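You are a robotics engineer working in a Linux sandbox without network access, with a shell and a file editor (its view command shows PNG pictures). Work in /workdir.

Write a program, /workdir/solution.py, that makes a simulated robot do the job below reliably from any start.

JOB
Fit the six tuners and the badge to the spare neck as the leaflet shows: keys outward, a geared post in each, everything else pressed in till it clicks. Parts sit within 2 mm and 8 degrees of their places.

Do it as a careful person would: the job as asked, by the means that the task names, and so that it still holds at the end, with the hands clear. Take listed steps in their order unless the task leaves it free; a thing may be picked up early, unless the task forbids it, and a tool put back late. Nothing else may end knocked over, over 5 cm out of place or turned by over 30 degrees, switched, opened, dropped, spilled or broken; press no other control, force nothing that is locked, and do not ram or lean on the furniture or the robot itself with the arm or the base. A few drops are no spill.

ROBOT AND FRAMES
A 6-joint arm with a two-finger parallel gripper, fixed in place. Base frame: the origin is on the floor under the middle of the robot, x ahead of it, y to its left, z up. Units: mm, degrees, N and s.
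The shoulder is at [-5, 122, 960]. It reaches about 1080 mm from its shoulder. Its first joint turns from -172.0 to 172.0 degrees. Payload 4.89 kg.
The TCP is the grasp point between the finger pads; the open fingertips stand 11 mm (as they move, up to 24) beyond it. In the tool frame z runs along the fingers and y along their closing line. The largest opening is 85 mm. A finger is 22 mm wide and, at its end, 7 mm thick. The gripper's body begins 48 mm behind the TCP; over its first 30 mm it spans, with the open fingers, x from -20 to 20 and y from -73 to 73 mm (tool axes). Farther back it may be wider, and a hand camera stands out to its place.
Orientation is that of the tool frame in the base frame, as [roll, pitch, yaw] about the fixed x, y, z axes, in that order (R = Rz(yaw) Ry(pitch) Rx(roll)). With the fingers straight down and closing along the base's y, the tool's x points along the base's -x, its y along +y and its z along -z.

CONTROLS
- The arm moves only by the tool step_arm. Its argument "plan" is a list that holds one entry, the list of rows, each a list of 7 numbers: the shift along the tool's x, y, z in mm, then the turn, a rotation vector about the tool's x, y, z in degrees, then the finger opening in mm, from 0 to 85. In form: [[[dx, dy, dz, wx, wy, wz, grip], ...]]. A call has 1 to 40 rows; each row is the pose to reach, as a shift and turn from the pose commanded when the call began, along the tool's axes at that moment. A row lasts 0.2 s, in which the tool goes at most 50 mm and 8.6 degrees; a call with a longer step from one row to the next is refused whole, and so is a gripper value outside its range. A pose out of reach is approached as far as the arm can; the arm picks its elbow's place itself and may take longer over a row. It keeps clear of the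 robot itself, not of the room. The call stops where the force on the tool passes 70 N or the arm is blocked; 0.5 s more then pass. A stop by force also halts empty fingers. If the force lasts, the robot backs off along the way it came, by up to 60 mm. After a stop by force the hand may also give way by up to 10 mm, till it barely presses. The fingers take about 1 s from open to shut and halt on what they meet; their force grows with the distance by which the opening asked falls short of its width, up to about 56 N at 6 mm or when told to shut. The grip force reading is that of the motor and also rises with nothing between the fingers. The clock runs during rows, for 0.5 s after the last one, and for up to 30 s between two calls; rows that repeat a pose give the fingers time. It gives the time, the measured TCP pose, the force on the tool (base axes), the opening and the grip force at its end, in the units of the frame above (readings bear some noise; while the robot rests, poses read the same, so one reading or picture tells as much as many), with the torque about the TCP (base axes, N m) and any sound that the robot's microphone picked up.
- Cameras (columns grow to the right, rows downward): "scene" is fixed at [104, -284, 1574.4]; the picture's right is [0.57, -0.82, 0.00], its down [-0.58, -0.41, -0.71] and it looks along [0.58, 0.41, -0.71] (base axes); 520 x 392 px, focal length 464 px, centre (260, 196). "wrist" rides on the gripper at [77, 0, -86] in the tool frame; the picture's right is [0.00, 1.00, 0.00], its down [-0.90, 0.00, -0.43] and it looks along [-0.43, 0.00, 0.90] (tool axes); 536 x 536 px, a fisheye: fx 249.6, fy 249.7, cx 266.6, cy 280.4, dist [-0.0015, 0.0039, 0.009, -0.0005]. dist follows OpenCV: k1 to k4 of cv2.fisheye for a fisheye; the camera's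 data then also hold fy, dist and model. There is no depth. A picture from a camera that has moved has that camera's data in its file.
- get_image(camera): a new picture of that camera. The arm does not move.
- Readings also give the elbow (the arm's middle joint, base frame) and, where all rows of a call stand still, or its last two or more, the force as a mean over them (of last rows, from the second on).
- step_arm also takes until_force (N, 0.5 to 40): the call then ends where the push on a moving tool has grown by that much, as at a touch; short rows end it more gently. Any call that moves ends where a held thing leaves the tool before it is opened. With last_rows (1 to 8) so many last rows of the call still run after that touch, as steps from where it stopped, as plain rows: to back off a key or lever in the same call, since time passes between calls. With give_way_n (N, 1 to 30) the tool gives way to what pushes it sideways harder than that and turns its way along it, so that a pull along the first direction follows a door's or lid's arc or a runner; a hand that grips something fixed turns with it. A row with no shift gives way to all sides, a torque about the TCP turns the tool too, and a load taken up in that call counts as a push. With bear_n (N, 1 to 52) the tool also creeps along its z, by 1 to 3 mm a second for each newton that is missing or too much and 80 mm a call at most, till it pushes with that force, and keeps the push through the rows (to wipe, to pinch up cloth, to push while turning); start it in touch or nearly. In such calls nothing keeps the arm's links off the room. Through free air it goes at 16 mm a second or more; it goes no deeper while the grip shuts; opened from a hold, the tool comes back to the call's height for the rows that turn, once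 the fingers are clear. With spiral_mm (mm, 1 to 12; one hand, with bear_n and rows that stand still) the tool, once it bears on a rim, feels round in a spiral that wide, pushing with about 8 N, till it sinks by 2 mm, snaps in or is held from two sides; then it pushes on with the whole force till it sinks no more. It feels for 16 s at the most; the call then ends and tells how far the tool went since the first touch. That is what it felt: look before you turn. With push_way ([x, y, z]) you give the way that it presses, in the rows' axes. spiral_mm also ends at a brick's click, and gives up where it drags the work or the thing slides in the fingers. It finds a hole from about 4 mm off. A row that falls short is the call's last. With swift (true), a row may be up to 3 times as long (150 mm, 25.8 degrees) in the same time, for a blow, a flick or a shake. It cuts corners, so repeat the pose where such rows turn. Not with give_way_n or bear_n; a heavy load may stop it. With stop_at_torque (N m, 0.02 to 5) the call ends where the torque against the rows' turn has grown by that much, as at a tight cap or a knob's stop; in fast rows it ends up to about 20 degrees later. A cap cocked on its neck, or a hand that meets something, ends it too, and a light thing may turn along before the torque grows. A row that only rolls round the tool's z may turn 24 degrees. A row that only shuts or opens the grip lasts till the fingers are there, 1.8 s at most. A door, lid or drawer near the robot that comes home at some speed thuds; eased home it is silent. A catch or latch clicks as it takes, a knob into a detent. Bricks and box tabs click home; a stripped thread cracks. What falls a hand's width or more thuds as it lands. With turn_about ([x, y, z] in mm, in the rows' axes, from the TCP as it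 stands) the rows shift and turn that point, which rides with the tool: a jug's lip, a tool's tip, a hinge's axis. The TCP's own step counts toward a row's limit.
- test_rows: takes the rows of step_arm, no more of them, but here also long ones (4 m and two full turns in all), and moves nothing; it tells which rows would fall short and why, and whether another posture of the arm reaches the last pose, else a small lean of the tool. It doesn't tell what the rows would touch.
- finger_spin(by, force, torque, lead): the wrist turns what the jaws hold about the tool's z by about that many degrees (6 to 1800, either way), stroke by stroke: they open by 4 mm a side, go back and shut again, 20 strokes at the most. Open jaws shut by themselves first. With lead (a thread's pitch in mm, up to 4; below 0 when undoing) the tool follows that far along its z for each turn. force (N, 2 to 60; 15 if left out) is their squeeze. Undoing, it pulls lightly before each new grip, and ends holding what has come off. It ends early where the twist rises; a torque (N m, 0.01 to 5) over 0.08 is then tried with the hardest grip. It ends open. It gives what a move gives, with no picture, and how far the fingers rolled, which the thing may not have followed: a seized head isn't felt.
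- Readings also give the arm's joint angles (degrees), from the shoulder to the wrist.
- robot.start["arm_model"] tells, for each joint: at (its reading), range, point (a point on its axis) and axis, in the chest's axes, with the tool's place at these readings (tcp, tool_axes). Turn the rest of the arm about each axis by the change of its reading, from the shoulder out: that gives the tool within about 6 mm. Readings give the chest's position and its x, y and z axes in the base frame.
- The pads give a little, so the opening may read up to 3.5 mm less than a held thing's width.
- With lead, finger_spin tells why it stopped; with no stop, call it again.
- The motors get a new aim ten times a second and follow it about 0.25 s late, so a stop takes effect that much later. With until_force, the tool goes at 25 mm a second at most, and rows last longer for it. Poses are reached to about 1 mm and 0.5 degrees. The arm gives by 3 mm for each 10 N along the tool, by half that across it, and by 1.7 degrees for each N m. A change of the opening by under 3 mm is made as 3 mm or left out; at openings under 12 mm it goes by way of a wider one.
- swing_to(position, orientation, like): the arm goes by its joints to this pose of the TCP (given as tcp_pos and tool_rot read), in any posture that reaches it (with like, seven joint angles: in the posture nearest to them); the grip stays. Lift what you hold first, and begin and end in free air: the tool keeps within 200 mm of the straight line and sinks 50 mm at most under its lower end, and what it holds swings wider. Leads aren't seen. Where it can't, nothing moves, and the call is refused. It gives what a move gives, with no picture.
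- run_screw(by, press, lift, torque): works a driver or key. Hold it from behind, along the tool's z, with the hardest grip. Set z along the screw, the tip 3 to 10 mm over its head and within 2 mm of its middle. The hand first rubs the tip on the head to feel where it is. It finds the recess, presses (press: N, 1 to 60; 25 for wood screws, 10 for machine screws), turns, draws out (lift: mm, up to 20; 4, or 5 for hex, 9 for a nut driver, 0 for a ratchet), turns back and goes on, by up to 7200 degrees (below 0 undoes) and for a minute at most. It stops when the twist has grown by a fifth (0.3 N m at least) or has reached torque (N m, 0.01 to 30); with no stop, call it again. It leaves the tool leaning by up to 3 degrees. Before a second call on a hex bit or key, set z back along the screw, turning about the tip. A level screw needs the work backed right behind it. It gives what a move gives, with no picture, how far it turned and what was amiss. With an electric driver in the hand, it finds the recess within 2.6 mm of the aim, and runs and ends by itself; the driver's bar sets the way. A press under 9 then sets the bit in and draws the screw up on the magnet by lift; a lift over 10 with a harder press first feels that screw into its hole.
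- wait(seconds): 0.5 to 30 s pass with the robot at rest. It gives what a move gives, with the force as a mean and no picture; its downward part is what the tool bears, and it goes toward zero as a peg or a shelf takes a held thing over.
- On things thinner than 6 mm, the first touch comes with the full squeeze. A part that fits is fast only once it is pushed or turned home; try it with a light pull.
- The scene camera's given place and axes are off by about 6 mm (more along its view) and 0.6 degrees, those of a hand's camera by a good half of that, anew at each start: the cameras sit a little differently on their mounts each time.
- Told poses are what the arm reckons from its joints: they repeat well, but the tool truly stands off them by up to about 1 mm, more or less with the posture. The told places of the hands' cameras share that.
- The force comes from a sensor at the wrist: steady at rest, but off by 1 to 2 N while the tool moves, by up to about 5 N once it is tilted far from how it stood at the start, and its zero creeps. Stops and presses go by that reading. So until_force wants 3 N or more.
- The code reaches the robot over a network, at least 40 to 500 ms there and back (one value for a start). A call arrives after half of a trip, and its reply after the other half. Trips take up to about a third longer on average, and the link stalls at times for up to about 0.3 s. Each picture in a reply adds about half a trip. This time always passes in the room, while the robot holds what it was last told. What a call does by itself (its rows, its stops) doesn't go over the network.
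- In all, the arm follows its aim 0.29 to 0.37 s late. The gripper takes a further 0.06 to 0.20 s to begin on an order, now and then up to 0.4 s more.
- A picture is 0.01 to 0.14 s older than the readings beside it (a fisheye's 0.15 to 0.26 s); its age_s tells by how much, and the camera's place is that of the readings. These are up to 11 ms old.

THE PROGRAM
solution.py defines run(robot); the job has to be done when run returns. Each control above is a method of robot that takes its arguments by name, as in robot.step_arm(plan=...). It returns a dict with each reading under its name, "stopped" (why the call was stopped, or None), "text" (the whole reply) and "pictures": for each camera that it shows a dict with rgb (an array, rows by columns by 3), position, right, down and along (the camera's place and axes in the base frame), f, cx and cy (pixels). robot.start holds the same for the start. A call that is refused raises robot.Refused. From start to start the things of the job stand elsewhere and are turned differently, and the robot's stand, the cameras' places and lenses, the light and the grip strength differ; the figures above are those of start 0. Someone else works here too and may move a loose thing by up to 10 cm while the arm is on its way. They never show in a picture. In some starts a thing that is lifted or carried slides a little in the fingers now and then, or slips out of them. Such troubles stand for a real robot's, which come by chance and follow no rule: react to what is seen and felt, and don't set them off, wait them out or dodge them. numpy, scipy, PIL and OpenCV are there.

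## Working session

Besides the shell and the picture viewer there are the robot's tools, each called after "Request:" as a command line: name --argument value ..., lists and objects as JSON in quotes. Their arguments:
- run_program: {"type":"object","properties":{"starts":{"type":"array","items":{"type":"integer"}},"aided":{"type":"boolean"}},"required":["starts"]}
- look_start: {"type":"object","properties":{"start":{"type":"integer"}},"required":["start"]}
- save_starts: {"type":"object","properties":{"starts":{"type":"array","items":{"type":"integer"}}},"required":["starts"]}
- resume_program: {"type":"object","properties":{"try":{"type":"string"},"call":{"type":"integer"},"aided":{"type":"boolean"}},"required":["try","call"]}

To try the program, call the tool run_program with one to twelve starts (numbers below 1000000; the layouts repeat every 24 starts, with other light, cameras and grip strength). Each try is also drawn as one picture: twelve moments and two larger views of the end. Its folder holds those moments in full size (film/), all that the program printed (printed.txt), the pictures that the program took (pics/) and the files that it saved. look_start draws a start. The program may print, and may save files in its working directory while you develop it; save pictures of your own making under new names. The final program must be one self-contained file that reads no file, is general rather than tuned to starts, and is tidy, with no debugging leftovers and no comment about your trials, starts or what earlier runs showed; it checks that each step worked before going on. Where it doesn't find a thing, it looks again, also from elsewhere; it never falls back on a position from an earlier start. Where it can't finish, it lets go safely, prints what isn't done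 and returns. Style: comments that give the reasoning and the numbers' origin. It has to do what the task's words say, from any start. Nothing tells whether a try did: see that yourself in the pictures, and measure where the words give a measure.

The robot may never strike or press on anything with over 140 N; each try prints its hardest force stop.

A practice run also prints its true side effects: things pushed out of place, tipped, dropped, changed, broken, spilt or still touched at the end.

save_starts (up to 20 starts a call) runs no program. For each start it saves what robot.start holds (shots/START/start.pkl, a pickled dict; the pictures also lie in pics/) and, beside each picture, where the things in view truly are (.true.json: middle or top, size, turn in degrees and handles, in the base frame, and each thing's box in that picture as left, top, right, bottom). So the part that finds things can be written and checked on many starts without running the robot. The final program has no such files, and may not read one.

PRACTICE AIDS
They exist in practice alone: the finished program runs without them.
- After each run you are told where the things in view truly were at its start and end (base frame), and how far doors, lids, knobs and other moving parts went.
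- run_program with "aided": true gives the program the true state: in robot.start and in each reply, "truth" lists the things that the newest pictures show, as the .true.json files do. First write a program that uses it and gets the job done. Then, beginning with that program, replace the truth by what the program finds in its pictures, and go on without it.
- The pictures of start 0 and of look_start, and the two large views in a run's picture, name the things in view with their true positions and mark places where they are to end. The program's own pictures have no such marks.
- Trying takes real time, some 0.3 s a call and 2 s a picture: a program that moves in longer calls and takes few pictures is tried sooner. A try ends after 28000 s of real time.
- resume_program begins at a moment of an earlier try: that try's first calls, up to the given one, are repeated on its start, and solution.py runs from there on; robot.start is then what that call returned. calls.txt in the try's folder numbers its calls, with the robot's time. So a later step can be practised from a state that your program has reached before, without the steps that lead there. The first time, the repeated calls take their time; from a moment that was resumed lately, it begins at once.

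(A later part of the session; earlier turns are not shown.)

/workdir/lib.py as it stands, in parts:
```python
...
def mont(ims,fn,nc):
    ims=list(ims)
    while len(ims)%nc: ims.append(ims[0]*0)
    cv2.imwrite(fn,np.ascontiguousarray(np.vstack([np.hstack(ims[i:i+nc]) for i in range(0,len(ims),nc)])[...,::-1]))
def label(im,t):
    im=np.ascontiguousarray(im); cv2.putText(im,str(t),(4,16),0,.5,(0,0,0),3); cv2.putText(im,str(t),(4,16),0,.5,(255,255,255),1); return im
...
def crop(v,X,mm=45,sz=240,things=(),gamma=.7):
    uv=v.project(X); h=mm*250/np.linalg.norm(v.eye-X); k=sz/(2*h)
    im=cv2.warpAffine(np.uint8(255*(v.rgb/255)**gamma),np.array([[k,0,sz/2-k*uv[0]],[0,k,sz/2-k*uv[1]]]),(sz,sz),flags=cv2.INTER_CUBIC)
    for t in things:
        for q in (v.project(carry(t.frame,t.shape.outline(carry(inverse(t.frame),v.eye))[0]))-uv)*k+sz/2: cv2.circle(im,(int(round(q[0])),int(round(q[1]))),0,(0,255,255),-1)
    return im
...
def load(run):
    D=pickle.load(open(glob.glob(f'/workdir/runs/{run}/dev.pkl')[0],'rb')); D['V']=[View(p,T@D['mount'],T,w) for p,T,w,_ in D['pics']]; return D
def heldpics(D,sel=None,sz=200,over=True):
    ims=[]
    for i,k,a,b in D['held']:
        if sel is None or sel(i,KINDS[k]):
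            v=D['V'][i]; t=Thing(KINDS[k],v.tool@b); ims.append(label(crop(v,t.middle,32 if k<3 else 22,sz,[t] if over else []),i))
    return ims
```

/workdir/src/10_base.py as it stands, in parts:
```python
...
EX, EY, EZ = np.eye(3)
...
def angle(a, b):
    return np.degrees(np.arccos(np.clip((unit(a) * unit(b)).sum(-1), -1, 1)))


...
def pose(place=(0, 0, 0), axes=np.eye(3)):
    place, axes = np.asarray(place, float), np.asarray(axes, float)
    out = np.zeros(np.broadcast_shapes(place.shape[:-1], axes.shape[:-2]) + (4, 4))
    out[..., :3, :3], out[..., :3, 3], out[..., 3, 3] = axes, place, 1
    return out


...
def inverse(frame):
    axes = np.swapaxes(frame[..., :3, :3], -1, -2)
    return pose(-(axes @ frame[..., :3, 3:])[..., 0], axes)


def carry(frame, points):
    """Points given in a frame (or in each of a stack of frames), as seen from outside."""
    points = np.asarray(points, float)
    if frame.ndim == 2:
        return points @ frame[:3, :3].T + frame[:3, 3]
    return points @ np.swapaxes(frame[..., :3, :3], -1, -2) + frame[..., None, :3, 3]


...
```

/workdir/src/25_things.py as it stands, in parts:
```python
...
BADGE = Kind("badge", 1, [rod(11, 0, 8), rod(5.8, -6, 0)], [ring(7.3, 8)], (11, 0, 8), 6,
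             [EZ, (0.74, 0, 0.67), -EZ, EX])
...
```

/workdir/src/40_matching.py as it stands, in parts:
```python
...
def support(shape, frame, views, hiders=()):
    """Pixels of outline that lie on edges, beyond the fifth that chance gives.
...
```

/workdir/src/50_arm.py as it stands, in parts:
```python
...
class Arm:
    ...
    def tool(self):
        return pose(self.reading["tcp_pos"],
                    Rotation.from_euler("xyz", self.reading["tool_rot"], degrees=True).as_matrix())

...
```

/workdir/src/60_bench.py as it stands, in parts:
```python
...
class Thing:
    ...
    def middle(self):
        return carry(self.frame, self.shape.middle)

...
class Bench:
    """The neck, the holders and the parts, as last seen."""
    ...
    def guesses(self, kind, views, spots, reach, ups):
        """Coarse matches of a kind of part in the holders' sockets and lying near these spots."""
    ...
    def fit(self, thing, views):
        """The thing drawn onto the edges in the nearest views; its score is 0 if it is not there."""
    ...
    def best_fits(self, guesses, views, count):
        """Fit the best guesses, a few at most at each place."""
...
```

```bash
cd /workdir && cut -c1-190 runs/012_start1/dev.log | grep -v lastlook | sed -n 1,200p | awk 'NR<25 || NR>75'
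```

```text
  26  neck [715.  249.9 740.2] -0.1578723596020918 mount [ 73.2  -1.  -85.7]
  26  >survey [9]
 124   found <tr [-55.2 114.4   9.1] tilt 15 key -8 s0.74> <tr [-107.6  401.2    9.7] tilt 21 key -178 s0.63> <tr [-249.   148.6    9.7] tilt 20 key -81 s0.42>
 124   found <ba [-51.5 207.6  12.4] tilt 48 key -41 s0.64> <ba [-51.2 296.8   9.9] tilt 21 key -15 s0.63> <ba [-109.3  471.6   12.1] tilt 46 key 49 s0.61>
 124   found <po [-101.7  -59.2   22.9] tilt 0 key 90 s0.65> <po [-162.2 -111.7   22.7] tilt 1 key 90 s0.54> <po [-51.5 -75.3  22.2] tilt 0 key 90 s0.53> <po [76.5 48.7 22.2] tilt 1 key 90 s
 124   found <ca [  55.8 -252.9   23. ] tilt 0 key 90 s0.62> <ca [  12.9 -251.3   23.1] tilt 0 key 90 s0.60> <ca [-116.1 -247.5   22.7] tilt 0 key 90 s0.59> <ca [ -73.  -248.6   22.7] tilt 0
 124   found <ba [-217.4 -176.3    6.7] tilt 0 key 90 s0.48>
 128  <grasp <plan inf>
 133  <grasp <plan 27.8 tilt 50>
 140  <grasp <plan 5.3 tilt 1>
 146  <grasp <plan 5.2 tilt 1>
 148  <grasp <plan inf>
 150  <grasp <plan 27.8 tilt 50>
 156  <grasp <plan 5.3 tilt 1>
 161  <grasp <plan 5.2 tilt 1>
 164  <grasp <plan 6.2 tilt 0>
 183  <inspect <post [-51.2 -75.5  22.4] tilt 1 key 90 s0.65>
 186  <grasp <plan 6.3 tilt 1>
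 186  >move_aside <post [-51.2 -75.5  22.4] tilt 1 key 90 s0.65> <plan 6.3 tilt 1>
 198   >set_aside @[-157.4 -193.5   42.2]
 200    regard pic39 s0.37 moved [-0.1 -0.  -0.1] [-0.   0.   0.2] lean 0 truth-est [ 0.4  0.8 -0.1] tilt 1 vs 0
 204    send#86 t158.2 {'until_force': 5} @[-165.  -190.5  103. ] off [-0.1  1.  33.9] tilt 0 F [-0.2, -0.1, 1.1] w 12.4 [] the force on the tool changed by as much as w
 212    send#87 t165.3 {'bear_n': 10, 'spiral_mm': 3} @[-164.9 -192.1   66.8] off [  0.1  -1.6 -36.2] tilt 0 F [-0.93, -0.04, 5.51] w 12.4 [] it sank and bears again, or is held from two 
 213    <let_go <post [-157.3 -194.2   26.4] tilt 0 key 75 s0.37>
 482    <grasp <plan 5.1 tilt 1>
 496    regard pic76 s0.52 moved [0.1 0.  0. ] [ 0.   0.1 -0.3] lean 0 truth-est [ 0.2  0.2 -0.1] tilt 1 vs 0
 501    <let_go <post [ 22.1 -44.   52. ] tilt 0 key 90 s0.52>
 503    seated [77] True
 503  >fit post @[22.   0.  54.7]
 509   <inspect <post [-162.3 -112.4   22.5] tilt 1 key 90 s0.54>
 513    <grasp <plan 5.1 tilt 1>
 527    regard pic82 s0.38 moved [0.2 0.  0.1] [ 0.  -0.  -0.2] lean 0 truth-est [-0.2  0.3  0. ] tilt 1 vs 0
 533    <let_go <post [22.2 -0.5 51.9] tilt 0 key 105 s0.38>
 534    seated [83] True
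 534  >fit post @[22.  44.1 54.7]
 541   <inspect <post [76.2 49.2 21.9] tilt 2 key 90 s0.50>
 545    <grasp <plan 5.5 tilt 2>
 558    regard pic88 s0.34 moved [-0.1  0.  -0. ] [ 0.   0.1 -0.3] lean 0 truth-est [ 1.  -0.3 -1. ] tilt 2 vs 0
 561    send#280 t596.6 {'until_force': 5} @[ 26.2  44.1 115.7] off [ 0.1  0.1 23.5] tilt 0 F [-0.6, 0.6, 0.4] w 12.4 [] the force on the tool changed by as much as w
 570    send#281 t605.4 {'bear_n': 10, 'spiral_mm': 3} @[26.9 44.5 88.2] off [  0.7   0.4 -27.5] tilt 1 F [-0.54, 0.32, 6.52] w 12.4 [] it sank and bears again, or is held from two 
 571    <let_go <post [22.9 44.1 47.7] tilt 1 key 60 s0.34>
 572    seated [89] True
 572  >fit post @[-22.  -44.1  54.7]
 580   <inspect <post [-239.6 -132.9   22. ] tilt 0 key 90 s0.52>
 582    <grasp <plan 5.1 tilt 0>
 594    regard pic94 s0.39 moved [-0.1  0.  -0.1] [ 0.   0.1 -0.4] lean 0 truth-est [ 1.4 -0.4 -0.5] tilt 0 vs 0
 599    <let_go <post [-21.8 -44.   52.8] tilt 0 key 105 s0.39>
 601    seated [95] True
 601  >fit post @[-22.    0.   54.7]
 608   <inspect <post [-79.3  12.5  22.7] tilt 1 key 90 s0.55>
 610    <grasp <plan 5.4 tilt 1>
 622    regard pic100 s0.46 moved [-0.3  0.  -0.2] [-0. -0. -0.] lean 0 truth-est [-0.3  0.6  0.7] tilt 1 vs 0
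 627    <let_go <post [-22.   -0.5  51.5] tilt 0 key 90 s0.46>
 628    seated [101] True
 628  >fit post @[-22.   44.1  54.7]
 631   !inspect Setback('there is no post where one was expected')
 631   >search_for <post [-157.3 -194.2   26.4] tilt 0 key 75 s0.37>
 648    found <po [-179.1 -246.9    4.7] tilt 91 key -175 s0.52> <po [ -98.7 -284.7    3.4] tilt 83 key -15 s0.46> <po [-106.5 -267.2    5.4] tilt 81 key 84 s0.45>
 662   seated [] False
 665   !inspect Setback('there is no post where one was expected')
 675   seated [] False
 692   <inspect <post [ -97.4 -284.    -0.4] tilt 78 key -13 s0.34>
 692    <grasp <plan inf>
 692    <grasp <plan inf>
 692    <grasp <plan inf>
 692    <grasp <plan inf>
 692    <grasp <plan inf>
 692   !bring Setback('there is no room to grip the post')
 704   seated [] False
 706   !inspect Setback('there is no post where one was expected')
 715   seated [] False
 732   <inspect <post [ -98.  -284.     0.5] tilt 80 key -13 s0.34>
 732    <grasp <plan inf>
 732    <grasp <plan inf>
 732    <grasp <plan inf>
 732    <grasp <plan inf>
 732    <grasp <plan inf>
 732   !bring Setback('there is no room to grip the post')
 744   seated [] False
 756   <inspect <post [ -97.9 -284.     0.3] tilt 79 key -13 s0.36>
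 756    <grasp <plan inf>
 756    <grasp <plan inf>
 756    <grasp <plan inf>
 756    <grasp <plan inf>
 756    <grasp <plan inf>
 756   !bring Setback('there is no room to grip the post')
 770   seated [] False
 782   <inspect <post [ -97.2 -283.2    1.2] tilt 81 key -16 s0.33>
 782    <grasp <plan inf>
 782    <grasp <plan inf>
 782    <grasp <plan inf>
 782    <grasp <plan inf>
 782    <grasp <plan inf>
 782   !bring Setback('there is no room to grip the post')
 794   seated [] False
 806   <inspect <post [ -98.5 -284.2    0.4] tilt 80 key -11 s0.34>
 806    <grasp <plan inf>
 806    <grasp <plan inf>
 806    <grasp <plan inf>
 806    <grasp <plan inf>
 806    <grasp <plan inf>
 806   !bring Setback('there is no room to grip the post')
 818   seated [] False
 829   <inspect <post [ -98.4 -284.4    0.6] tilt 81 key -12 s0.36>
 829    <grasp <plan inf>
 829    <grasp <plan inf>
 829    <grasp <plan inf>
 829    <grasp <plan inf>
 829    <grasp <plan inf>
 829   !bring Setback('there is no room to grip the post')
 839   seated [] False
 849   <inspect <post [ -98.5 -284.3    1. ] tilt 82 key -11 s0.32>
 849    <grasp <plan inf>
 849    <grasp <plan inf>
 849    <grasp <plan inf>
 849    <grasp <plan inf>
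 849    <grasp <plan inf>
 849   !bring Setback('there is no room to grip the post')
 861   seated [] False
 871   <inspect <post [ -97.2 -283.9   -0. ] tilt 79 key -14 s0.34>
 871    <grasp <plan inf>
 871    <grasp <plan inf>
 871    <grasp <plan inf>
 871    <grasp <plan inf>
 871    <grasp <plan inf>
 871   !bring Setback('there is no room to grip the post')
 880   seated [] False
 890   <inspect <post [ -96.1 -283.4   -0.1] tilt 77 key -17 s0.34>
 890    <grasp <plan inf>
 890    <grasp <plan inf>
 890    <grasp <plan inf>
 890    <grasp <plan inf>
 890    <grasp <plan inf>
 890   !bring Setback('there is no room to grip the post')
 890  !fit Setback('a post could not be fitted')
Traceback (most recent call last):
  File "solution.py", line 1748, in run
    try: _run(robot)
         ~~~~^^^^^^^
  File "solution.py", line 1669, in run
    job.do(views)
    ~~~~~~^^^^^^^
  File "solution.py", line 1662, in do
    self.fit(kind, self.bench.frame @ seat)
    ~~~~~~~~^^^^^^^^^^^^^^^^^^^^^^^^^^^^^^^
  File "solution.py", line 1694, in w
    try: r = fn(self, *a, **k)
             ~~^^^^^^^^^^^^^^^
  File "solution.py", line 1655, in fit
```

```bash
cd /workdir && cut -c1-215 runs/012_start4/dev.log | grep -v 'plan inf' | sed -n 1,135p
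```

```text
  75  neck [764.2 199.9 739.9] 0.24660035515125472 mount [ 75.6  -0.3 -86. ]
  75  >survey [9]
 188   found <tr [-151.2   72.2   21.8] tilt 2 key -4 s0.55> <tr [-134.3  322.    22.6] tilt 3 key -4 s0.55> <tr [-144.4  172.3   22.2] tilt 2 key -4 s0.54>
 188   found <ba [-172.1  274.3   22.8] tilt 2 key 176 s0.54> <ba [-95.4 435.5  12.8] tilt 45 key 79 s0.52> <ba [-73.6  59.4  12.2] tilt 47 key 88 s0.52>
 188   found <po [ 86.1 -55.2  22.2] tilt 1 key 90 s0.58> <po [-50.9 -44.4  22.5] tilt 2 key 90 s0.57> <po [61.7 -8.6 22.1] tilt 1 key 90 s0.53> <po [ 60.5 100.6  22.1] tilt 2 key 90 s0.45> <po [-257.  -206.5   23.6
 188   found <ca [  14.2 -231.9   22.9] tilt 0 key 90 s0.61> <ca [-114.4 -221.3   23. ] tilt 0 key 90 s0.58> <ca [ -29.  -228.3   22.8] tilt 0 key 90 s0.56> <ca [ -71.8 -224.9   22.8] tilt 0 key 90 s0.52> <ca [-157.
 188   found <ba [-96.7 -61.6   5.8] tilt 0 key 90 s0.50>
 193  <grasp <plan 4.9 tilt 1>
 201  <grasp <plan 50.6 tilt 21>
 211  <grasp <plan 6.8 tilt 18>
 213  <grasp <plan 4.6 tilt 0>
 218  <grasp <plan 4.9 tilt 1>
 228  <grasp <plan 50.6 tilt 21>
 236  <grasp <plan 6.8 tilt 18>
 237  <grasp <plan 4.6 tilt 0>
 240  <grasp <plan 6.5 tilt 2>
 242  <grasp <plan 5.0 tilt 1>
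 261  <inspect <post [61.7 -8.5 23.2] tilt 0 key 90 s0.50>
 264  <grasp <plan 4.9 tilt 0>
 264  >move_aside <post [61.7 -8.5 23.2] tilt 0 key 90 s0.50> <plan 4.9 tilt 0>
 268   lastlook pic38 s0.45 moved [ 0.2 -0.2 -0. ] [-0.  0. -0.]
 274   >set_aside @[-196.  -162.2   42.4]
 276    regard pic39 s0.53 moved [0.1 0.  0.1] [-0.  -0.  -0.2] lean 0 truth-est [-0.9 -0.6  0.6] tilt 1 vs 0
 282    <let_go <post [-195.6 -162.1   28.6] tilt 0 key 74 s0.53>
 287  <grasp <plan 4.9 tilt 1>
 298  <grasp <plan 6.8 tilt 18>
 300  <grasp <plan 4.5 tilt 0>
 304  <grasp <plan 4.9 tilt 1>
 315  <grasp <plan 6.8 tilt 18>
 317  <grasp <plan 4.5 tilt 0>
 321  <grasp <plan 4.9 tilt 1>
 333  <grasp <plan 6.8 tilt 18>
 334  <grasp <plan 4.5 tilt 0>
 336  <grasp <plan 6.4 tilt 2>
 356  <inspect <post [-50.9 -45.1  23.3] tilt 1 key 90 s0.60>
 358  <grasp <plan 6.3 tilt 1>
 358  >move_aside <post [-50.9 -45.1  23.3] tilt 1 key 90 s0.60> <plan 6.3 tilt 1>
 363   lastlook pic43 s0.68 moved [ 0.2  0.3 -0. ] [ 0.  -0.   0.1]
 370   >set_aside @[-153.1 -165.6   42.4]
 372    regard pic44 s0.53 moved [ 0. -0.  0.] [-0.  -0.1  0.2] lean 0 truth-est [-1.3  0.3  0.3] tilt 0 vs 0
 379    <let_go <post [-153.4 -165.4   29.2] tilt 0 key 75 s0.53>
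 385  <grasp <plan 4.9 tilt 1>
 391  <grasp <plan 6.8 tilt 18>
 393  <grasp <plan 4.5 tilt 0>
 393  >fit treble tuner @[ 22.  -44.1  49. ]
 406   <inspect <treble tuner [-151.2   72.4   21.9] tilt 2 key -4 s0.58>
 409    <grasp <plan 7.1 tilt 2>
 415    lastlook pic48 s0.69 moved [0.1 0.2 0. ] [-0.  -0.   0.1]
 425    regard pic49 s0.57 moved [-0.3 -0.  -0.2] [-0.  -0.1  0.1] lean 1 truth-est [ 0.5  0.7 -0.4] tilt 1 vs 0
 435    send#125 t285.6 {'bear_n': 30, 'spiral_mm': 3} @[ 21.7 -36.8  79.4] off [-0.3 -0.2 -1.4] tilt 1 F [0.87, -0.11, 8.42] w 18.1 ['heard: snap'] it sank and bears again, or is held from two 
 436    <let_go <treble tuner [ 39.1 -47.9  51.5] tilt 1 key -0 s0.57>
 437  >fit treble tuner @[22. -0. 49.]
 444   <inspect <treble tuner [-134.3  322.1   21.7] tilt 2 key -4 s0.65>
 445    <grasp <plan 7.1 tilt 2>
 449    lastlook pic53 s0.65 moved [ 0.3 -0.5  0. ] [-0.   0.  -0.1]
 459    regard pic54 s0.51 moved [ 0. -0.  0.] [-0.  -0.1  0.3] lean 0 truth-est [ 0.3  1.3 -0.9] tilt 2 vs 0
 462    send#144 t322.8 {'until_force': 5} @[22.7  8.  89. ] off [0.7 0.8 9.5] tilt 0 F [-0.1, 0.6, 0.9] w 18.1 [] the force on the tool changed by as much as w
 466    send#145 t327.3 {'bear_n': 30, 'spiral_mm': 3} @[22.2  6.9 78.7] off [ -0.5  -1.1 -10.3] tilt 0 F [-1.2, 0.42, 9.54] w 18.1 ['heard: snap'] it sank and bears again, or is held from two 
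 467    <let_go <treble tuner [39.1 -3.9 50.8] tilt 1 key 0 s0.51>
 468  >fit treble tuner @[22.  44.1 49. ]
 475   <inspect <treble tuner [-144.5  172.5   22.5] tilt 3 key -4 s0.57>
 476    <grasp <plan 7.0 tilt 3>
 481    lastlook pic58 s0.64 moved [ 0.1  0.2 -0. ] [-0.   0.   0.1]
 490    regard pic59 s0.50 moved [0.2 0.  0.1] [ 0.  -0.2 -0.1] lean 0 truth-est [-0.6  0.4  0.5] tilt 5 vs 0
 493    send#164 t364.1 {'until_force': 5} @[22.  51.4 89.8] off [ 0.  -0.1 10. ] tilt 1 F [-0.8, 0.0, 0.6] w 18.1 [] the force on the tool changed by as much as w
 496    send#165 t367.5 {'bear_n': 30, 'spiral_mm': 3} @[22.2 51.2 80.9] off [ 0.2 -0.2 -8.9] tilt 1 F [-1.6, -0.24, 9.16] w 18.1 [] it sank and bears again, or is held from two 
 497    <let_go <treble tuner [39.4 40.4 52.8] tilt 1 key -0 s0.50>
 499    seated [60] True
 499    >tamp treble tuner @[22.  44.1 49. ]
 504     send#172 t377.7 {'bear_n': 52} @[22.1 44.9 87.5] off [-0.2  0.2 -1.7] tilt 0 F [-9.15, -1.86, 32.99] w 0.0 ['heard: snap'] 
 505  >fit bass tuner @[-22.  -44.1  49. ]
 513   <inspect <bass tuner [-171.7  274.6   22.2] tilt 2 key 177 s0.59>
 514    <grasp <plan 7.0 tilt 2>
 520    lastlook pic64 s0.68 moved [ 0.1 -0.7 -0. ] [-0.  -0.   0.2]
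 530    regard pic65 s0.55 moved [ 0.2 -0.   0.2] [ 0.  -0.1  0.7] lean 0 truth-est [0.4 1.  0.1] tilt 2 vs 0
 540    send#191 t421.6 {'bear_n': 30, 'spiral_mm': 3} @[-22.5 -38.2  81.4] off [-0.6 -1.2 -0.2] tilt 1 F [-0.78, 0.72, 8.49] w 18.1 [] it sank and bears again, or is held from two 
 541    <let_go <bass tuner [-39.1 -47.7  52.1] tilt 1 key 180 s0.55>
 543    seated [66] True
 543    >tamp bass tuner @[-22.  -44.1  49. ]
 548     send#198 t431.8 {'bear_n': 52} @[-22.5 -44.2  87.6] off [-0.1 -0.3 -1.4] tilt 0 F [-10.39, -0.19, 34.15] w 0.0 ['heard: snap'] 
 550  >fit bass tuner @[-22.   0.  49.]
 558   <inspect <bass tuner [-95.3 435.5  11.6] tilt 45 key 80 s0.63>
 558    <grasp <plan 8.3 tilt 45>
 562    lastlook pic70 s0.58 moved [ 1.9 -0.   0. ] [ 0. -0. -1.]
 572    regard pic71 s0.50 moved [0.5 0.  0.3] [ 0.  -0.1  0.4] lean 0 truth-est [ 0.6 -0.2 -2.6] tilt 1 vs 0
 575    send#216 t468.2 {'until_force': 5} @[-21.7   7.9  87.8] off [0.3 0.2 7.1] tilt 0 F [0.7, 0.4, -0.1] w 18.1 [] the force on the tool changed by as much as w
 591    send#217 t485.9 {'bear_n': 30, 'spiral_mm': 3} @[-20.6  10.   79.1] off [ 1.1  2.1 -8.7] tilt 4 F [-0.39, 1.02, 9.12] w 18.1 [] 
 593    <let_go <bass tuner [-38.6  -2.3  51.1] tilt 4 key 178 s0.50>
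 595    seated [72] True
 595    >tamp bass tuner @[-22.   0.  49.]
 598     send#223 t495.4 {'until_force': 5} @[-22.1   0.4  89.2] off [-0.1  0.4  1.3] tilt 0 F [0.2, 0.0, 1.1] w 0.0 [] the force on the tool changed by as much as w
 599     send#224 t497.1 {'bear_n': 52} @[-22.4   0.2  87.6] off [-0.3 -0.2 -1.6] tilt 0 F [-8.69, -0.66, 32.56] w 0.0 ['heard: snap'] 
 601  >fit bass tuner @[-22.   44.1  49. ]
 608   <inspect <bass tuner [-73.3  59.5  11.6] tilt 47 key 88 s0.59>
 609    <grasp <plan 8.8 tilt 37>
 613    lastlook pic76 s0.65 moved [0.8 0.3 0. ] [0.  0.  0.5]
 623    regard pic77 s0.51 moved [0.6 0.  0.3] [-0.1 -0.1  0.3] lean 10 truth-est [ 0.6 -1.1 -1.5] tilt 1 vs 0
 631    send#243 t540.8 {'bear_n': 30, 'spiral_mm': 3} @[-22.2  52.2  82.2] off [-0.3  0.  -0.4] tilt 11 F [0.76, 0.1, 8.45] w 18.1 [] it sank and bears again, or is held from two 
 632    <let_go <bass tuner [-38.1  40.5  50.8] tilt 1 key -180 s0.51>
 634    seated [78] True
 634    >tamp bass tuner @[-22.   44.1  49. ]
 637     send#249 t549.5 {'until_force': 5} @[-22.   44.4  89.2] off [0.  0.3 1.3] tilt 0 F [-0.4, -0.1, 0.6] w 0.0 [] the force on the tool changed by as much as w
 639     send#250 t551.2 {'bear_n': 52} @[-22.2  44.6  87.7] off [-0.2  0.2 -1.5] tilt 0 F [-9.38, -1.62, 32.07] w 0.0 ['heard: snap'] 
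 640  >fit post @[ 22.  -44.1  54.7]
 651   <inspect <post [ 85.8 -55.5  23.2] tilt 0 key 90 s0.52>
 655    <grasp <plan 5.1 tilt 0>
 660    lastlook pic82 s0.47 moved [-0.2  0.2 -0. ] [-0.  0. -0.]
 668    regard pic83 s0.49 moved [0. 0. 0.] [ 0.   0.  -0.1] lean 0 truth-est [-1.5  0.1  0.7] tilt 0 vs 0
 672    <let_go <post [ 22.1 -44.   51.3] tilt 0 key 90 s0.49>
 674    seated [84] True
 674  >fit post @[22.  -0.  54.7]
 676   !inspect Setback('there is no post where one was expected')
 676   >search_for <post [-195.6 -162.1   28.6] tilt 0 key 74 s0.53>
 694    found <po [-208.8  -62.7   23. ] tilt 1 key 90 s0.54> <po [-153.4 -165.4   29.2] tilt 0 key 75 s0.53> <po [-257.6 -204.4   22.7] tilt 0 key 90 s0.48> <po [ 60.5 100.6  22.1] tilt 2 key 90 s0.45> <po [-155.7 
 708   seated [] False
 720   <inspect <post [-208.2  -63.    23. ] tilt 1 key 90 s0.57>
 724    <grasp <plan 5.1 tilt 1>
 730    lastlook pic93 s0.58 moved [ 0.3  0.3 -0. ] [-0.  -0.  -0.1]
 739    regard pic94 s0.31 moved [0.1 0.  0.1] [ 0.   0.  -0.3] lean 0 truth-est [-0.2 -0.3  0.5] tilt 1 vs 0
 746    <let_go <post [22.3 -0.2 52.3] tilt 0 key 90 s0.31>
 748    seated [95] True
 748  >fit post @[22.  44.1 54.7]
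 751   !inspect Setback('there is no post where one was expected')
 762   seated [] False
 775   <inspect <post [-257.5 -204.3   22.4] tilt 0 key 90 s0.56>
 778    <grasp <plan 5.1 tilt 0>
 783    lastlook pic99 s0.63 moved [ 0.2  0.2 -0. ] [-0. -0. -0.]
 792    regard pic100 s0.43 moved [0.2 0.  0.1] [ 0.   0.1 -0.3] lean 0 truth-est [ 0.1 -0.4  0.2] tilt 1 vs 0
 797    <let_go <post [22.3 44.1 51.9] tilt 0 key 120 s0.43>
 799    seated [101] True
 799  >fit post @[-22.  -44.1  54.7]
 807   <inspect <post [ 61.4 100.3  21.7] tilt 1 key 90 s0.43>
 811    <grasp <plan 5.1 tilt 1>
 817    lastlook pic105 s0.47 moved [ 0.3  0.4 -0. ] [ 0. -0.  0.]
 826    regard pic106 s0.50 moved [-0.2 -0.  -0.1] [ 0. -0.  0.] lean 0 truth-est [ 0.5  0.  -0.7] tilt 1 vs 0
```

```bash
cd /workdir && cut -c1-215 runs/012_start4/dev.log | grep -v 'plan inf' | sed -n 136,175p; echo ------; cut -c1-215 runs/012_start3/dev.log | grep -v 'plan inf' | grep -v '<grasp' | sed -n 1,75p
```

```text
 831    <let_go <post [-21.8 -44.   52.3] tilt 0 key 75 s0.50>
 833    seated [107] True
 833  >fit post @[-22.    0.   54.7]
 839   <inspect <post [-155.5  -40.    14.1] tilt 95 key 90 s0.35>
 840    <grasp <plan 86.0 tilt 57>
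 840    <grasp <plan 53.0 tilt 53>
 840    >move_aside <post [-155.5  -40.    14.1] tilt 95 key 90 s0.35> <plan 53.0 tilt 53>
 844     lastlook pic111 s0.27 moved [1.8 0.6 0. ] [ 0.   0.  -4.4]
 848    !move_aside Setback('the post is not in the fingers as it should be')
 848   !bring Setback('the post is not in the fingers as it should be')
 849   <let_go <post [-153.8  -40.2   14.6] tilt 95 key 85 s0.35>
 862   seated [] False
 875   <inspect <post [-192.7 -302.4   -0.5] tilt 84 key 7 s0.31>
 875   !bring Setback('there is no room to grip the post')
 886   seated [] False
 898   <inspect <post [-140.7  -60.9   10.7] tilt 94 key -6 s0.44>
 899   !bring Setback('there is no room to grip the post')
 910   seated [] False
 912   !inspect Setback('there is no post where one was expected')
 912   >search_for <post [-140.7  -60.9   10.7] tilt 94 key -6 s0.44>
 936    found <po [-174.4  -60.8   12.3] tilt 93 key -179 s0.38> <po [-135.3  -69.8   13.1] tilt 86 key -180 s0.34> <po [-192.7 -302.4   -0.5] tilt 84 key 7 s0.31>
 947   seated [] False
 949   !inspect Setback('there is no post where one was expected')
 961   seated [] False
 964   !inspect Setback('there is no post where one was expected')
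 964   >search_for <post [-135.3  -69.8   13.1] tilt 86 key -180 s0.34>
 995    found <po [-155.   -80.4   14.1] tilt 89 key 91 s0.34> <po [-155.2  -41.4   14.2] tilt 90 key -89 s0.33> <po [ -53.4 -150.     2.3] tilt 83 key -92 s0.31> <po [-192.7 -302.4   -0.5] tilt 84 key 7 s0.31>
1006   seated [] False
1018   !inspect Setback('there is no post where one was expected')
1029   seated [] False
1041   !inspect Setback('there is no post where one was expected')
1051   seated [] False
1062   <inspect <post [-155.3  -42.5   10. ] tilt 94 key 93 s0.43>
1063   !bring Setback('there is no room to grip the post')
1074   seated [] False
1087   !inspect Setback('there is no post where one was expected')
1087   >search_for <post [-192.7 -302.4   -0.5] tilt 84 key 7 s0.31>
1105    found <po [-155.3  -42.5   10. ] tilt 94 key 93 s0.43> <po [-191.6 -415.3    2.7] tilt 88 key 175 s0.31> <po [-194.  -302.5    3.8] tilt 86 key 6 s0.31>
1117   seated [] False
1131   !inspect Setback('there is no post where one was expected')
------
  26  neck [814.8 150.1 739.3] 0.2016682021567781 mount [ 73.7   2.9 -84.4]
  26  >survey [9]
 118   found <tr [-137.8   71.6   22.5] tilt 2 key -0 s0.54> <tr [-137.   321.7   23.3] tilt 2 key -0 s0.53> <tr [ -64.  -103.2   12. ] tilt 47 key 21 s0.52>
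 118   found <ba [-232.4  184.7   10.5] tilt 20 key -86 s0.61> <ba [-225.5  -24.2   10.4] tilt 20 key -124 s0.55> <ba [-55.8 256.2  12.8] tilt 48 key -52 s0.52>
 118   found <po [ -70.7 -144.    22.9] tilt 0 key 90 s0.58> <po [ 97.2 -19.1  21.5] tilt 1 key 90 s0.54> <po [   1.  -329.7   23.2] tilt 1 key 90 s0.51> <po [-213.3 -136.6   22.9] tilt 1 key 90 s0.48> <po [-240.2 -
 118   found <ca [  71.8 -240.    23.1] tilt 0 key 90 s0.60> <ca [ -99.9 -246.4   23. ] tilt 0 key 90 s0.59> <ca [-142.8 -248.1   23. ] tilt 0 key 90 s0.56> <ca [  28.9 -241.9   23.2] tilt 0 key 90 s0.55> <ca [ -57.
 118   found <ba [-61.6  -9.8   6.2] tilt 0 key 90 s0.56>
 163  <inspect <badge [-59.   -9.2   9.2] tilt 48 key 101 s0.53>
 164  >move_aside <badge [-59.   -9.2   9.2] tilt 48 key 101 s0.53> <plan 6.9 tilt 18>
 168   lastlook pic37 s0.38 moved [-0.   0.2  0. ] [-0.   0.  -0.1]
 174   >set_aside @[-155. -130.    6.]
 177    regard pic38 s0.26 moved [-0.3  0.  -0.2] [-0.  0.  0.] lean 30
 183    send#84 t152.9 {'until_force': 5} @[-148.4 -128.    32.3] off [0.  0.2 1.5] tilt 30 F [-0.4, 1.0, -0.6] w 21.1 [] the force on the tool changed by as much as w
 184    <let_go <badge [-155.  -129.8    8.5] tilt 0 key 105 s0.26>
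 190  >fit treble tuner @[ 22.  -44.1  49. ]
 200   <inspect <treble tuner [-138.    71.9   22.5] tilt 2 key -0 s0.57>
 210    lastlook pic42 s0.52 moved [0.3 0.2 0. ] [-0. -0.  1.]
 218    regard pic43 s0.45 moved [-0.2  0.2 -0.1] [ 0.  -0.  -3.4] lean 0 truth-est [ 0.9  1.  -0.5] tilt 2 vs 0
 222    send#103 t196.8 {'until_force': 5} @[ 22.4 -34.7  89.8] off [-0.1  0.4  9.7] tilt 0 F [0.0, -0.4, -0.4] w 18.0 [] the force on the tool changed by as much as w
 229    send#104 t204.3 {'bear_n': 30, 'spiral_mm': 3} @[ 22.9 -36.5  81.1] off [ 0.5 -1.7 -8.7] tilt 1 F [-1.17, 0.68, 8.74] w 17.7 [] it sank and bears again, or is held from two 
 230    <let_go <treble tuner [ 39.1 -49.6  52.8] tilt 1 key -0 s0.45>
 231    seated [44] True
 231    >tamp treble tuner @[ 22.  -44.1  49. ]
 236     send#111 t214.7 {'bear_n': 52} @[ 22.3 -44.6  87.8] off [-0.1  0.1 -1.6] tilt 0 F [-8.98, 0.13, 32.32] w 0.0 ['heard: snap'] 
 238  >fit treble tuner @[22.  0. 49.]
 246   <inspect <treble tuner [-137.2  321.8   23.4] tilt 2 key -0 s0.59>
 251    lastlook pic48 s0.56 moved [ 0.7  0.5 -0. ] [-0.   0.   0.6]
 260    regard pic49 s0.49 moved [-0. -0. -0.] [-0.  -0.1  0.3] lean 0 truth-est [-0.7  0.1  0.2] tilt 1 vs 1
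 263    send#129 t251.6 {'until_force': 5} @[22.1  7.2 82.5] off [0.1 0.5 2.6] tilt 0 F [-0.1, 0.1, 0.0] w 18.0 [] the force on the tool changed by as much as w
 270    send#130 t258.2 {'bear_n': 30, 'spiral_mm': 3} @[22.   6.1 82.4] off [-0.1 -1.1 -0.1] tilt 2 F [-0.29, 0.92, 8.16] w 18.0 [] it sank and bears again, or is held from two 
 270    <let_go <treble tuner [39.3 -3.6 54.1] tilt 1 key -1 s0.49>
 272    seated [50] True
 272    >tamp treble tuner @[22.  0. 49.]
 275     send#136 t266.7 {'until_force': 5} @[21.9 -0.  89.5] off [-0.1 -0.   1.5] tilt 0 F [-0.1, 0.5, 0.5] w 0.0 [] the force on the tool changed by as much as w
 277     send#137 t268.4 {'bear_n': 52} @[21.7  0.2 87.9] off [-0.2  0.2 -1.6] tilt 0 F [-8.55, 0.03, 30.78] w 0.0 ['heard: snap'] 
 278  >fit treble tuner @[22.  44.1 49. ]
 285   <inspect <treble tuner [ -64.3 -102.8   13.1] tilt 48 key 21 s0.52>
 289    lastlook pic54 s0.54 moved [-0.   0.2  0. ] [-0.  -0.   0.1]
 298    regard pic55 s0.36 moved [-0.  -0.1 -0. ] [0.4 0.1 0.6] lean 30 truth-est [-1.1  0.   1.3] tilt 1 vs 0
 302    send#155 t302.3 {'until_force': 5} @[18.5 55.4 91.2] off [-0.3  0.  10.4] tilt 30 F [-0.5, 0.9, -1.1] w 17.1 [] the force on the tool changed by as much as w
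 306    send#156 t306.2 {'bear_n': 30, 'spiral_mm': 3} @[18.7 56.5 80.9] off [  0.2   1.1 -10.3] tilt 32 F [-2.6, 0.68, 7.13] w 17.1 ['heard: snap'] it sank and bears again, or is held from two 
 307    <let_go <treble tuner [39.  40.6 52.4] tilt 2 key -1 s0.36>
 308  >fit bass tuner @[-22.  -44.1  49. ]
 314   <inspect <bass tuner [-232.1  185.2    9.2] tilt 20 key -86 s0.57>
 322    lastlook pic59 s0.61 moved [0.1 0.4 0. ] [-0.  -0.   0.3]
 327    send#172 t334.7 {'until_force': 20} @[-234.4  197.8   85.1] off [ -0.3  -0.2 -35. ] tilt 20 F [0.1, 0.6, -0.7] w 0.0 [] the held thing left the tool; the commanded p
 327   !bring Setback('the bass tuner is not in the fingers as it should be')
 328    send#173 t336.2 {} @[-234.4  197.8   85.1] off [0. 0. 0.] tilt 20 F [0.03, 0.7, -0.99] w 26.7 ['heard: thud, thud, thud, thud'] 
 328   <let_go <bass tuner [-232.2  185.5   52.7] tilt 20 key -86 s0.57>
 329   >search_for <bass tuner [-232.2  185.5   52.7] tilt 20 key -86 s0.57>
 336    found <ba [-225.5  -24.2   10.4] tilt 20 key -124 s0.55> <ba [-55.8 256.2  12.8] tilt 48 key -52 s0.52>
 343   seated [62, 63, 64] False
 348   <inspect <bass tuner [-225.6  -23.6    9.8] tilt 20 key -124 s0.56>
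 353    lastlook pic68 s0.60 moved [0.4 0.2 0. ] [-0.   0.  -0.2]
 363    regard pic69 s0.51 moved [-0.3  0.  -0.3] [-0.   0.1 -0.6] lean 0 truth-est [ 0.9 -0.4  0.2] tilt 2 vs 0
 367    send#201 t382.1 {'until_force': 5} @[-21.7 -36.5  82.7] off [ 0.2 -0.3  2.4] tilt 1 F [-0.3, 0.3, 0.3] w 18.0 [] the force on the tool changed by as much as w
 373    send#202 t388.3 {'bear_n': 30, 'spiral_mm': 3} @[-22.7 -36.2  82. ] off [-1.   0.3 -0.7] tilt 2 F [-0.73, 0.8, 8.3] w 18.0 [] it sank and bears again, or is held from two 
 374    <let_go <bass tuner [-38.6 -48.   52.8] tilt 2 key -178 s0.51>
 376    seated [70] True
 376    >tamp bass tuner @[-22.  -44.1  49. ]
 379     send#208 t396.8 {'until_force': 5} @[-21.4 -44.   89.7] off [0.6 0.1 1.7] tilt 0 F [0.1, -0.2, 0.2] w 0.0 [] the force on the tool changed by as much as w
 381     send#209 t398.4 {'bear_n': 52} @[-21.4 -43.7  87.9] off [ 0.   0.3 -1.8] tilt 0 F [-9.37, -0.01, 31.62] w 0.0 ['heard: snap'] 
 383  >fit bass tuner @[-22.   0.  49.]
 391   <inspect <bass tuner [-55.7 256.3  12.8] tilt 47 key -53 s0.50>
 396    lastlook pic74 s0.54 moved [-0.4  0.  -0. ] [-0.  -0.   0.4]
 401    send#224 t423.9 {'until_force': 20} @[-58.  281.5  82.8] off [  0.1   0.2 -32.7] tilt 18 F [0.0, 0.6, -0.7] w 0.0 [] the held thing left the tool; the commanded p
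 401   !bring Setback('the bass tuner is not in the fingers as it should be')
 402   <let_go <bass tuner [-56.3 256.8  57.1] tilt 47 key -53 s0.50>
 403   >search_for <bass tuner [-56.3 256.8  57.1] tilt 47 key -53 s0.50>
 418    found <ba [-83.5 256.4   9. ] tilt 44 key -69 s0.56>
 426   seated [78, 79, 80] False
 431   <inspect <bass tuner [-83.2 256.4   9.1] tilt 46 key -69 s0.61>
 435    lastlook pic84 s0.49 moved [-0.9  0.5 -0. ] [-0.  -0.   1.9]
 446    regard pic85 s0.45 moved [ 0.1 -0.   0.1] [ 0.  -0.2  0.6] lean 0 truth-est [-1.1  0.1  0.6] tilt 1 vs 0
 449    send#255 t480.8 {'until_force': 5} @[-21.3  -7.2  86.5] off [0.6 0.7 2.9] tilt 0 F [-0.6, 0.5, 0.2] w 18.0 [] the force on the tool changed by as much as w
```

```bash
cd /workdir && export OMP_NUM_THREADS=1 OPENBLAS_NUM_THREADS=1; cat > t_a.py <<'E'
from lib import *
D=load('012_start3'); N=D['neck']
for t in D['pics'][36][3]:
    if 'badge' in t['name']: print(t, carry(inverse(N),t['centre']))
P=carry(N,(-61,-9.5,7))
ims=[label(crop(D['V'][i],P,22,260),i) for i in (34,35,36,37)]
v=D['V'][38]; i,k,a,b=D['held'][0]; ims.append(crop(v,carry(v.tool@b,BADGE.middle),25,260))
D=load('012_start2')
ims+=heldpics(D,lambda i,k:k is BADGE,260,False)
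i,k,a,b=D['last'][-1]
ims+=[label(crop(D['V'][j],carry(b,BADGE.middle),22,260),j) for j in (i-1,i)]
mont(ims,'v/a.png',4)
E
python t_a.py; grep -n -B3 -A12 'left the tool' runs/012_start2/dev.log | cut -c1-200; grep -n 'truth-est' runs/012_start[123]/dev.log | sed 's/.*regard//' | cut -c1-150 | head -50
```

```text
27- 221   <inspect <treble tuner [-156.8  392.2   12.4] tilt 48 key -147 s0.60>
28- 222    <grasp <plan 8.7 tilt 48>
29- 227    lastlook pic45 s0.60 moved [ 0.1  0.6 -0. ] [ 0.  -0.  -0.6]
30: 233    send#112 t204.4 {'until_force': 20} @[-146.   415.8  108.1] off [ 0.2  0.  -5.8] tilt 48 F [-0.9, -0.2, 2.4] w 0.0 [] the held thing left the tool; the commanded p
31- 233   !bring Setback('the treble tuner is not in the fingers as it should be')
32- 234   <let_go <treble tuner [-156.7  392.7   84.4] tilt 48 key -148 s0.60>
33- 234   >search_for <treble tuner [-156.7  392.7   84.4] tilt 48 key -148 s0.60>
34- 253    found <tr [-148.2  397.3   11.9] tilt 48 key -140 s0.59> <tr [-236.2  -96.6   10. ] tilt 22 key 110 s0.53> <tr [-27.4 398.9   8.2] tilt 49 key -75 s0.41> <tr [-27.8 448.    8.7] tilt 41 key
35- 260   seated [54, 55, 56] False
36- 266   <inspect <treble tuner [-235.9  -96.8    9.4] tilt 21 key 111 s0.55>
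37- 266    <grasp <plan 6.9 tilt 21>
38- 270    lastlook pic60 s0.60 moved [ 0.1  0.1 -0. ] [-0.  -0.  -0.1]
39- 280    regard pic61 s0.57 moved [-0.2  0.1 -0.1] [-0.   0.1 -0.9] lean 0 truth-est [ 0.4  0.8 -0.8] tilt 1 vs 0
40- 283    send#152 t270.9 {'until_force': 5} @[22.6  7.3 89.2] off [ 0.4 -0.2  9. ] tilt 0 F [-0.4, 0.6, 0.5] w 18.0 [] the force on the tool changed by as much as w
41- 289    send#153 t278.2 {'bear_n': 30, 'spiral_mm': 3} @[22.1  6.6 81.4] off [-0.5 -0.7 -7.8] tilt 1 F [0.14, 0.75, 8.17] w 18.0 [] it sank and bears again, or is held from two 
42- 290    <let_go <treble tuner [39.1 -3.8 52.7] tilt 1 key -0 s0.57>
 pic39 s0.37 moved [-0.1 -0.  -0.1] [-0.   0.   0.2] lean 0 truth-est [ 0.4  0.8 -0.1] tilt 1 vs 0
 pic44 s0.64 moved [0.  0.3 0. ] [ 0.  -0.  -1.1] lean 0 truth-est [0.  0.3 0.7] tilt 0 vs 0
 pic50 s0.53 moved [-0.3  0.  -0.2] [-0.   0.1 -0.1] lean 0 truth-est [0.1 0.8 0.9] tilt 3 vs 0
 pic55 s0.58 moved [0.1 0.  0.1] [ 0.  -0.1  0.5] lean 0 truth-est [0.  0.2 0.4] tilt 1 vs 0
 pic60 s0.59 moved [-0.5 -0.1 -0.3] [ 0.3 -0.   0.7] lean 20 truth-est [-0.5  0.4  1. ] tilt 1 vs 0
 pic65 s0.61 moved [-0.1 -0.  -0. ] [ 0.  -0.1  0.2] lean 10 truth-est [-0.3  0.1  1. ] tilt 1 vs 0
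 pic71 s0.59 moved [0.4 0.  0.2] [-0.  -0.1  0.3] lean 10 truth-est [ 0.2 -0.2  0.2] tilt 1 vs 0
 pic76 s0.52 moved [0.1 0.  0. ] [ 0.   0.1 -0.3] lean 0 truth-est [ 0.2  0.2 -0.1] tilt 1 vs 0
 pic82 s0.38 moved [0.2 0.  0.1] [ 0.  -0.  -0.2] lean 0 truth-est [-0.2  0.3  0. ] tilt 1 vs 0
 pic88 s0.34 moved [-0.1  0.  -0. ] [ 0.   0.1 -0.3] lean 0 truth-est [ 1.  -0.3 -1. ] tilt 2 vs 0
 pic94 s0.39 moved [-0.1  0.  -0.1] [ 0.   0.1 -0.4] lean 0 truth-est [ 1.4 -0.4 -0.5] tilt 0 vs 0
 pic100 s0.46 moved [-0.3  0.  -0.2] [-0. -0. -0.] lean 0 truth-est [-0.3  0.6  0.7] tilt 1 vs 0
 pic40 s0.60 moved [-0.3  0.1 -0.2] [-0.   0.1 -1. ] lean 0 truth-est [ 0.9  0.8 -0.7] tilt 3 vs 0
 pic61 s0.57 moved [-0.2  0.1 -0.1] [-0.   0.1 -0.9] lean 0 truth-est [ 0.4  0.8 -0.8] tilt 1 vs 0
 pic79 s0.56 moved [ 0.1 -0.   0.1] [ 0.1 -0.1 -0.6] lean 10 truth-est [-0.1  0.5  0.5] tilt 3 vs 0
 pic85 s0.60 moved [ 0.1 -0.   0.1] [ 0.  -0.   0.8] lean 0 truth-est [0.5 0.4 0.2] tilt 1 vs 0
 pic90 s0.56 moved [0. 0. 0.] [-0.   0.1 -0.5] lean 0 truth-est [-0.2  0.   0.1] tilt 1 vs 0
 pic95 s0.51 moved [ 0. -0.  0.] [ 0.1 -0.1 -0.5] lean 10 truth-est [ 0.2 -0.4 -0.3] tilt 0 vs 0
 pic101 s0.38 moved [0.1 0.  0. ] [-0.   0.  -0.3] lean 0 truth-est [ 0.6 -0.6 -0.5] tilt 0 vs 0
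 pic107 s0.54 moved [-0.3  0.  -0.2] [-0. -0. -0.] lean 0 truth-est [ 0.7 -0.1 -1.6] tilt 0 vs 0
 pic113 s0.43 moved [0. 0. 0.] [ 0.   0.  -0.2] lean 0 truth-est [ 0.  -0.3  0.9] tilt 0 vs 0
 pic119 s0.60 moved [-0.1  0.  -0.1] [-0.  -0.  -0.2] lean 0 truth-est [ 0.8 -0.3  0.5] tilt 1 vs 0
 pic125 s0.24 moved [-1.1  0.  -0.7] [-0.   0.  -0.2] lean 0 truth-est [ 1.1 -1.1 -0.1] tilt 2 vs 0
 pic131 s0.60 moved [0.4 0.  0.2] [ 0.  -0.1 -0.2] lean 0 truth-est [-0.7  0.2  1.3] tilt 1 vs 0
 pic142 s0.41 moved [-0.2 -0.  -0.1] [-0.  0.  0.] lean 0 truth-est [-0.5 -0.5 -0.2] tilt 0 vs 0
 pic153 s0.42 moved [0.2 0.  0.2] [-0.  -0.1 -0. ] lean 0 truth-est [-0.9 -0.3 -0. ] tilt 0 vs 0
 pic159 s0.48 moved [0.4 0.  0.3] [-0.  0. -0.] lean 0 truth-est [-0.5 -0.4  0.6] tilt 0 vs 0
 pic165 s0.53 moved [-0.3  0.  -0.2] [ 0.  0. -0.] lean 0 truth-est [-0.2  0.  -0.7] tilt 1 vs 0
 pic43 s0.45 moved [-0.2  0.2 -0.1] [ 0.  -0.  -3.4] lean 0 truth-est [ 0.9  1.  -0.5] tilt 2 vs 0
 pic49 s0.49 moved [-0. -0. -0.] [-0.  -0.1  0.3] lean 0 truth-est [-0.7  0.1  0.2] tilt 1 vs 1
 pic55 s0.36 moved [-0.  -0.1 -0. ] [0.4 0.1 0.6] lean 30 truth-est [-1.1  0.   1.3] tilt 1 vs 0
 pic69 s0.51 moved [-0.3  0.  -0.3] [-0.   0.1 -0.6] lean 0 truth-est [ 0.9 -0.4  0.2] tilt 2 vs 0
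 pic85 s0.45 moved [ 0.1 -0.   0.1] [ 0.  -0.2  0.6] lean 0 truth-est [-1.1  0.1  0.6] tilt 1 vs 0
```

View /workdir/v/a.png

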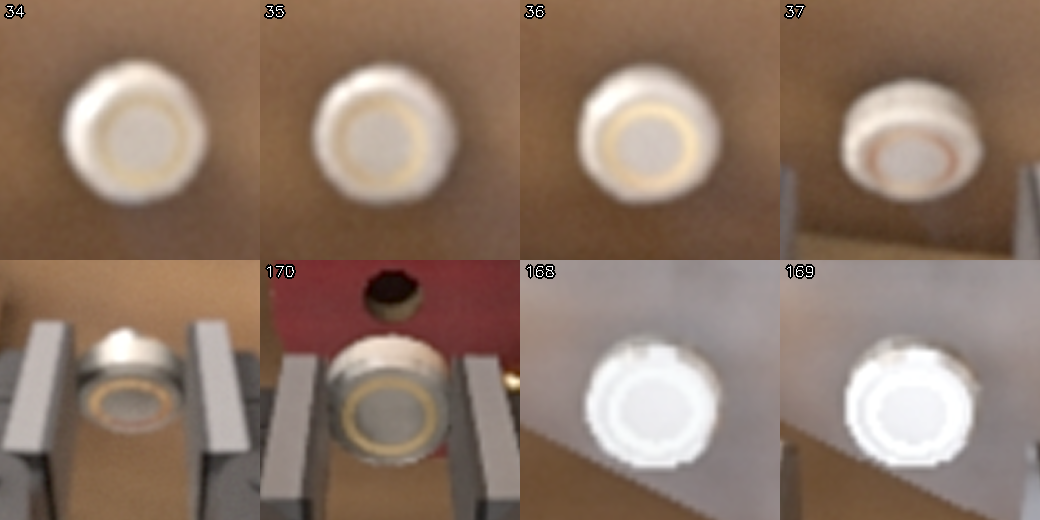

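```bash
cd /workdir && export OMP_NUM_THREADS=1 OPENBLAS_NUM_THREADS=1; cat >> lib.py <<'E'
def bench_of(D):
    B=Bench(D['neck']); B.fixtures={list(B.USUAL)[k]:Thing(list(B.USUAL)[k],f) for k,f in D['fixtures']}; return B
def show(B,x):
    f=inverse(B.frame)@x.frame
    return f"<{x.shape.name} {carry(f,x.shape.middle)} tilt {angle(f[:3,2],EZ):.0f} key {np.degrees(np.arctan2(f[1,1],f[0,1])):.0f} s{x.score:.2f}>"
E
cat > t_a.py <<'E'
from lib import *
D=load('012_start3'); N=D['neck']; B=bench_of(D); V=D['V'][34:37]
print([carry(inverse(N),v.eye) for v in V])
t=Thing(BADGE,N@pose((-61.6,-9.8,5.2)))
f=B.fit(t,V); print(show(B,f),support(BADGE,f.frame,V))
spot=np.array([[*t.middle[:2],N[2,3]]])
G=B.guesses(BADGE,V,spot,12,BADGE.ups)
R=B.best_fits(G,V,6)
for g in G: print('g',show(B,g))
for r in R: print(show(B,r),support(BADGE,r.frame,V))
mont([crop(v,t.middle,20,260,[x]) for x in (f,max(R,key=lambda r:r.score)) for v in V],'v/a.png',3)
E
python t_a.py
```

```text
[array([-105.8,  -51.9,  186.6]), array([-106. ,   38.3,  185.8]), array([-137.6,   -7.1,  171.3])]
<badge [-61.5  -9.8   6.5] tilt 0 key 90 s0.50> 184.28067353621316
g <badge [-61.6  -9.8   7. ] tilt 0 key 90 s0.61>
g <badge [-57.7  -9.8   8.9] tilt 48 key 97 s0.55>
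<badge [-61.6  -9.8   7. ] tilt 0 key 90 s0.51> 189.2483706992673
<badge [-59.   -9.2   9.2] tilt 48 key 102 s0.53> 196.46987423304867
```

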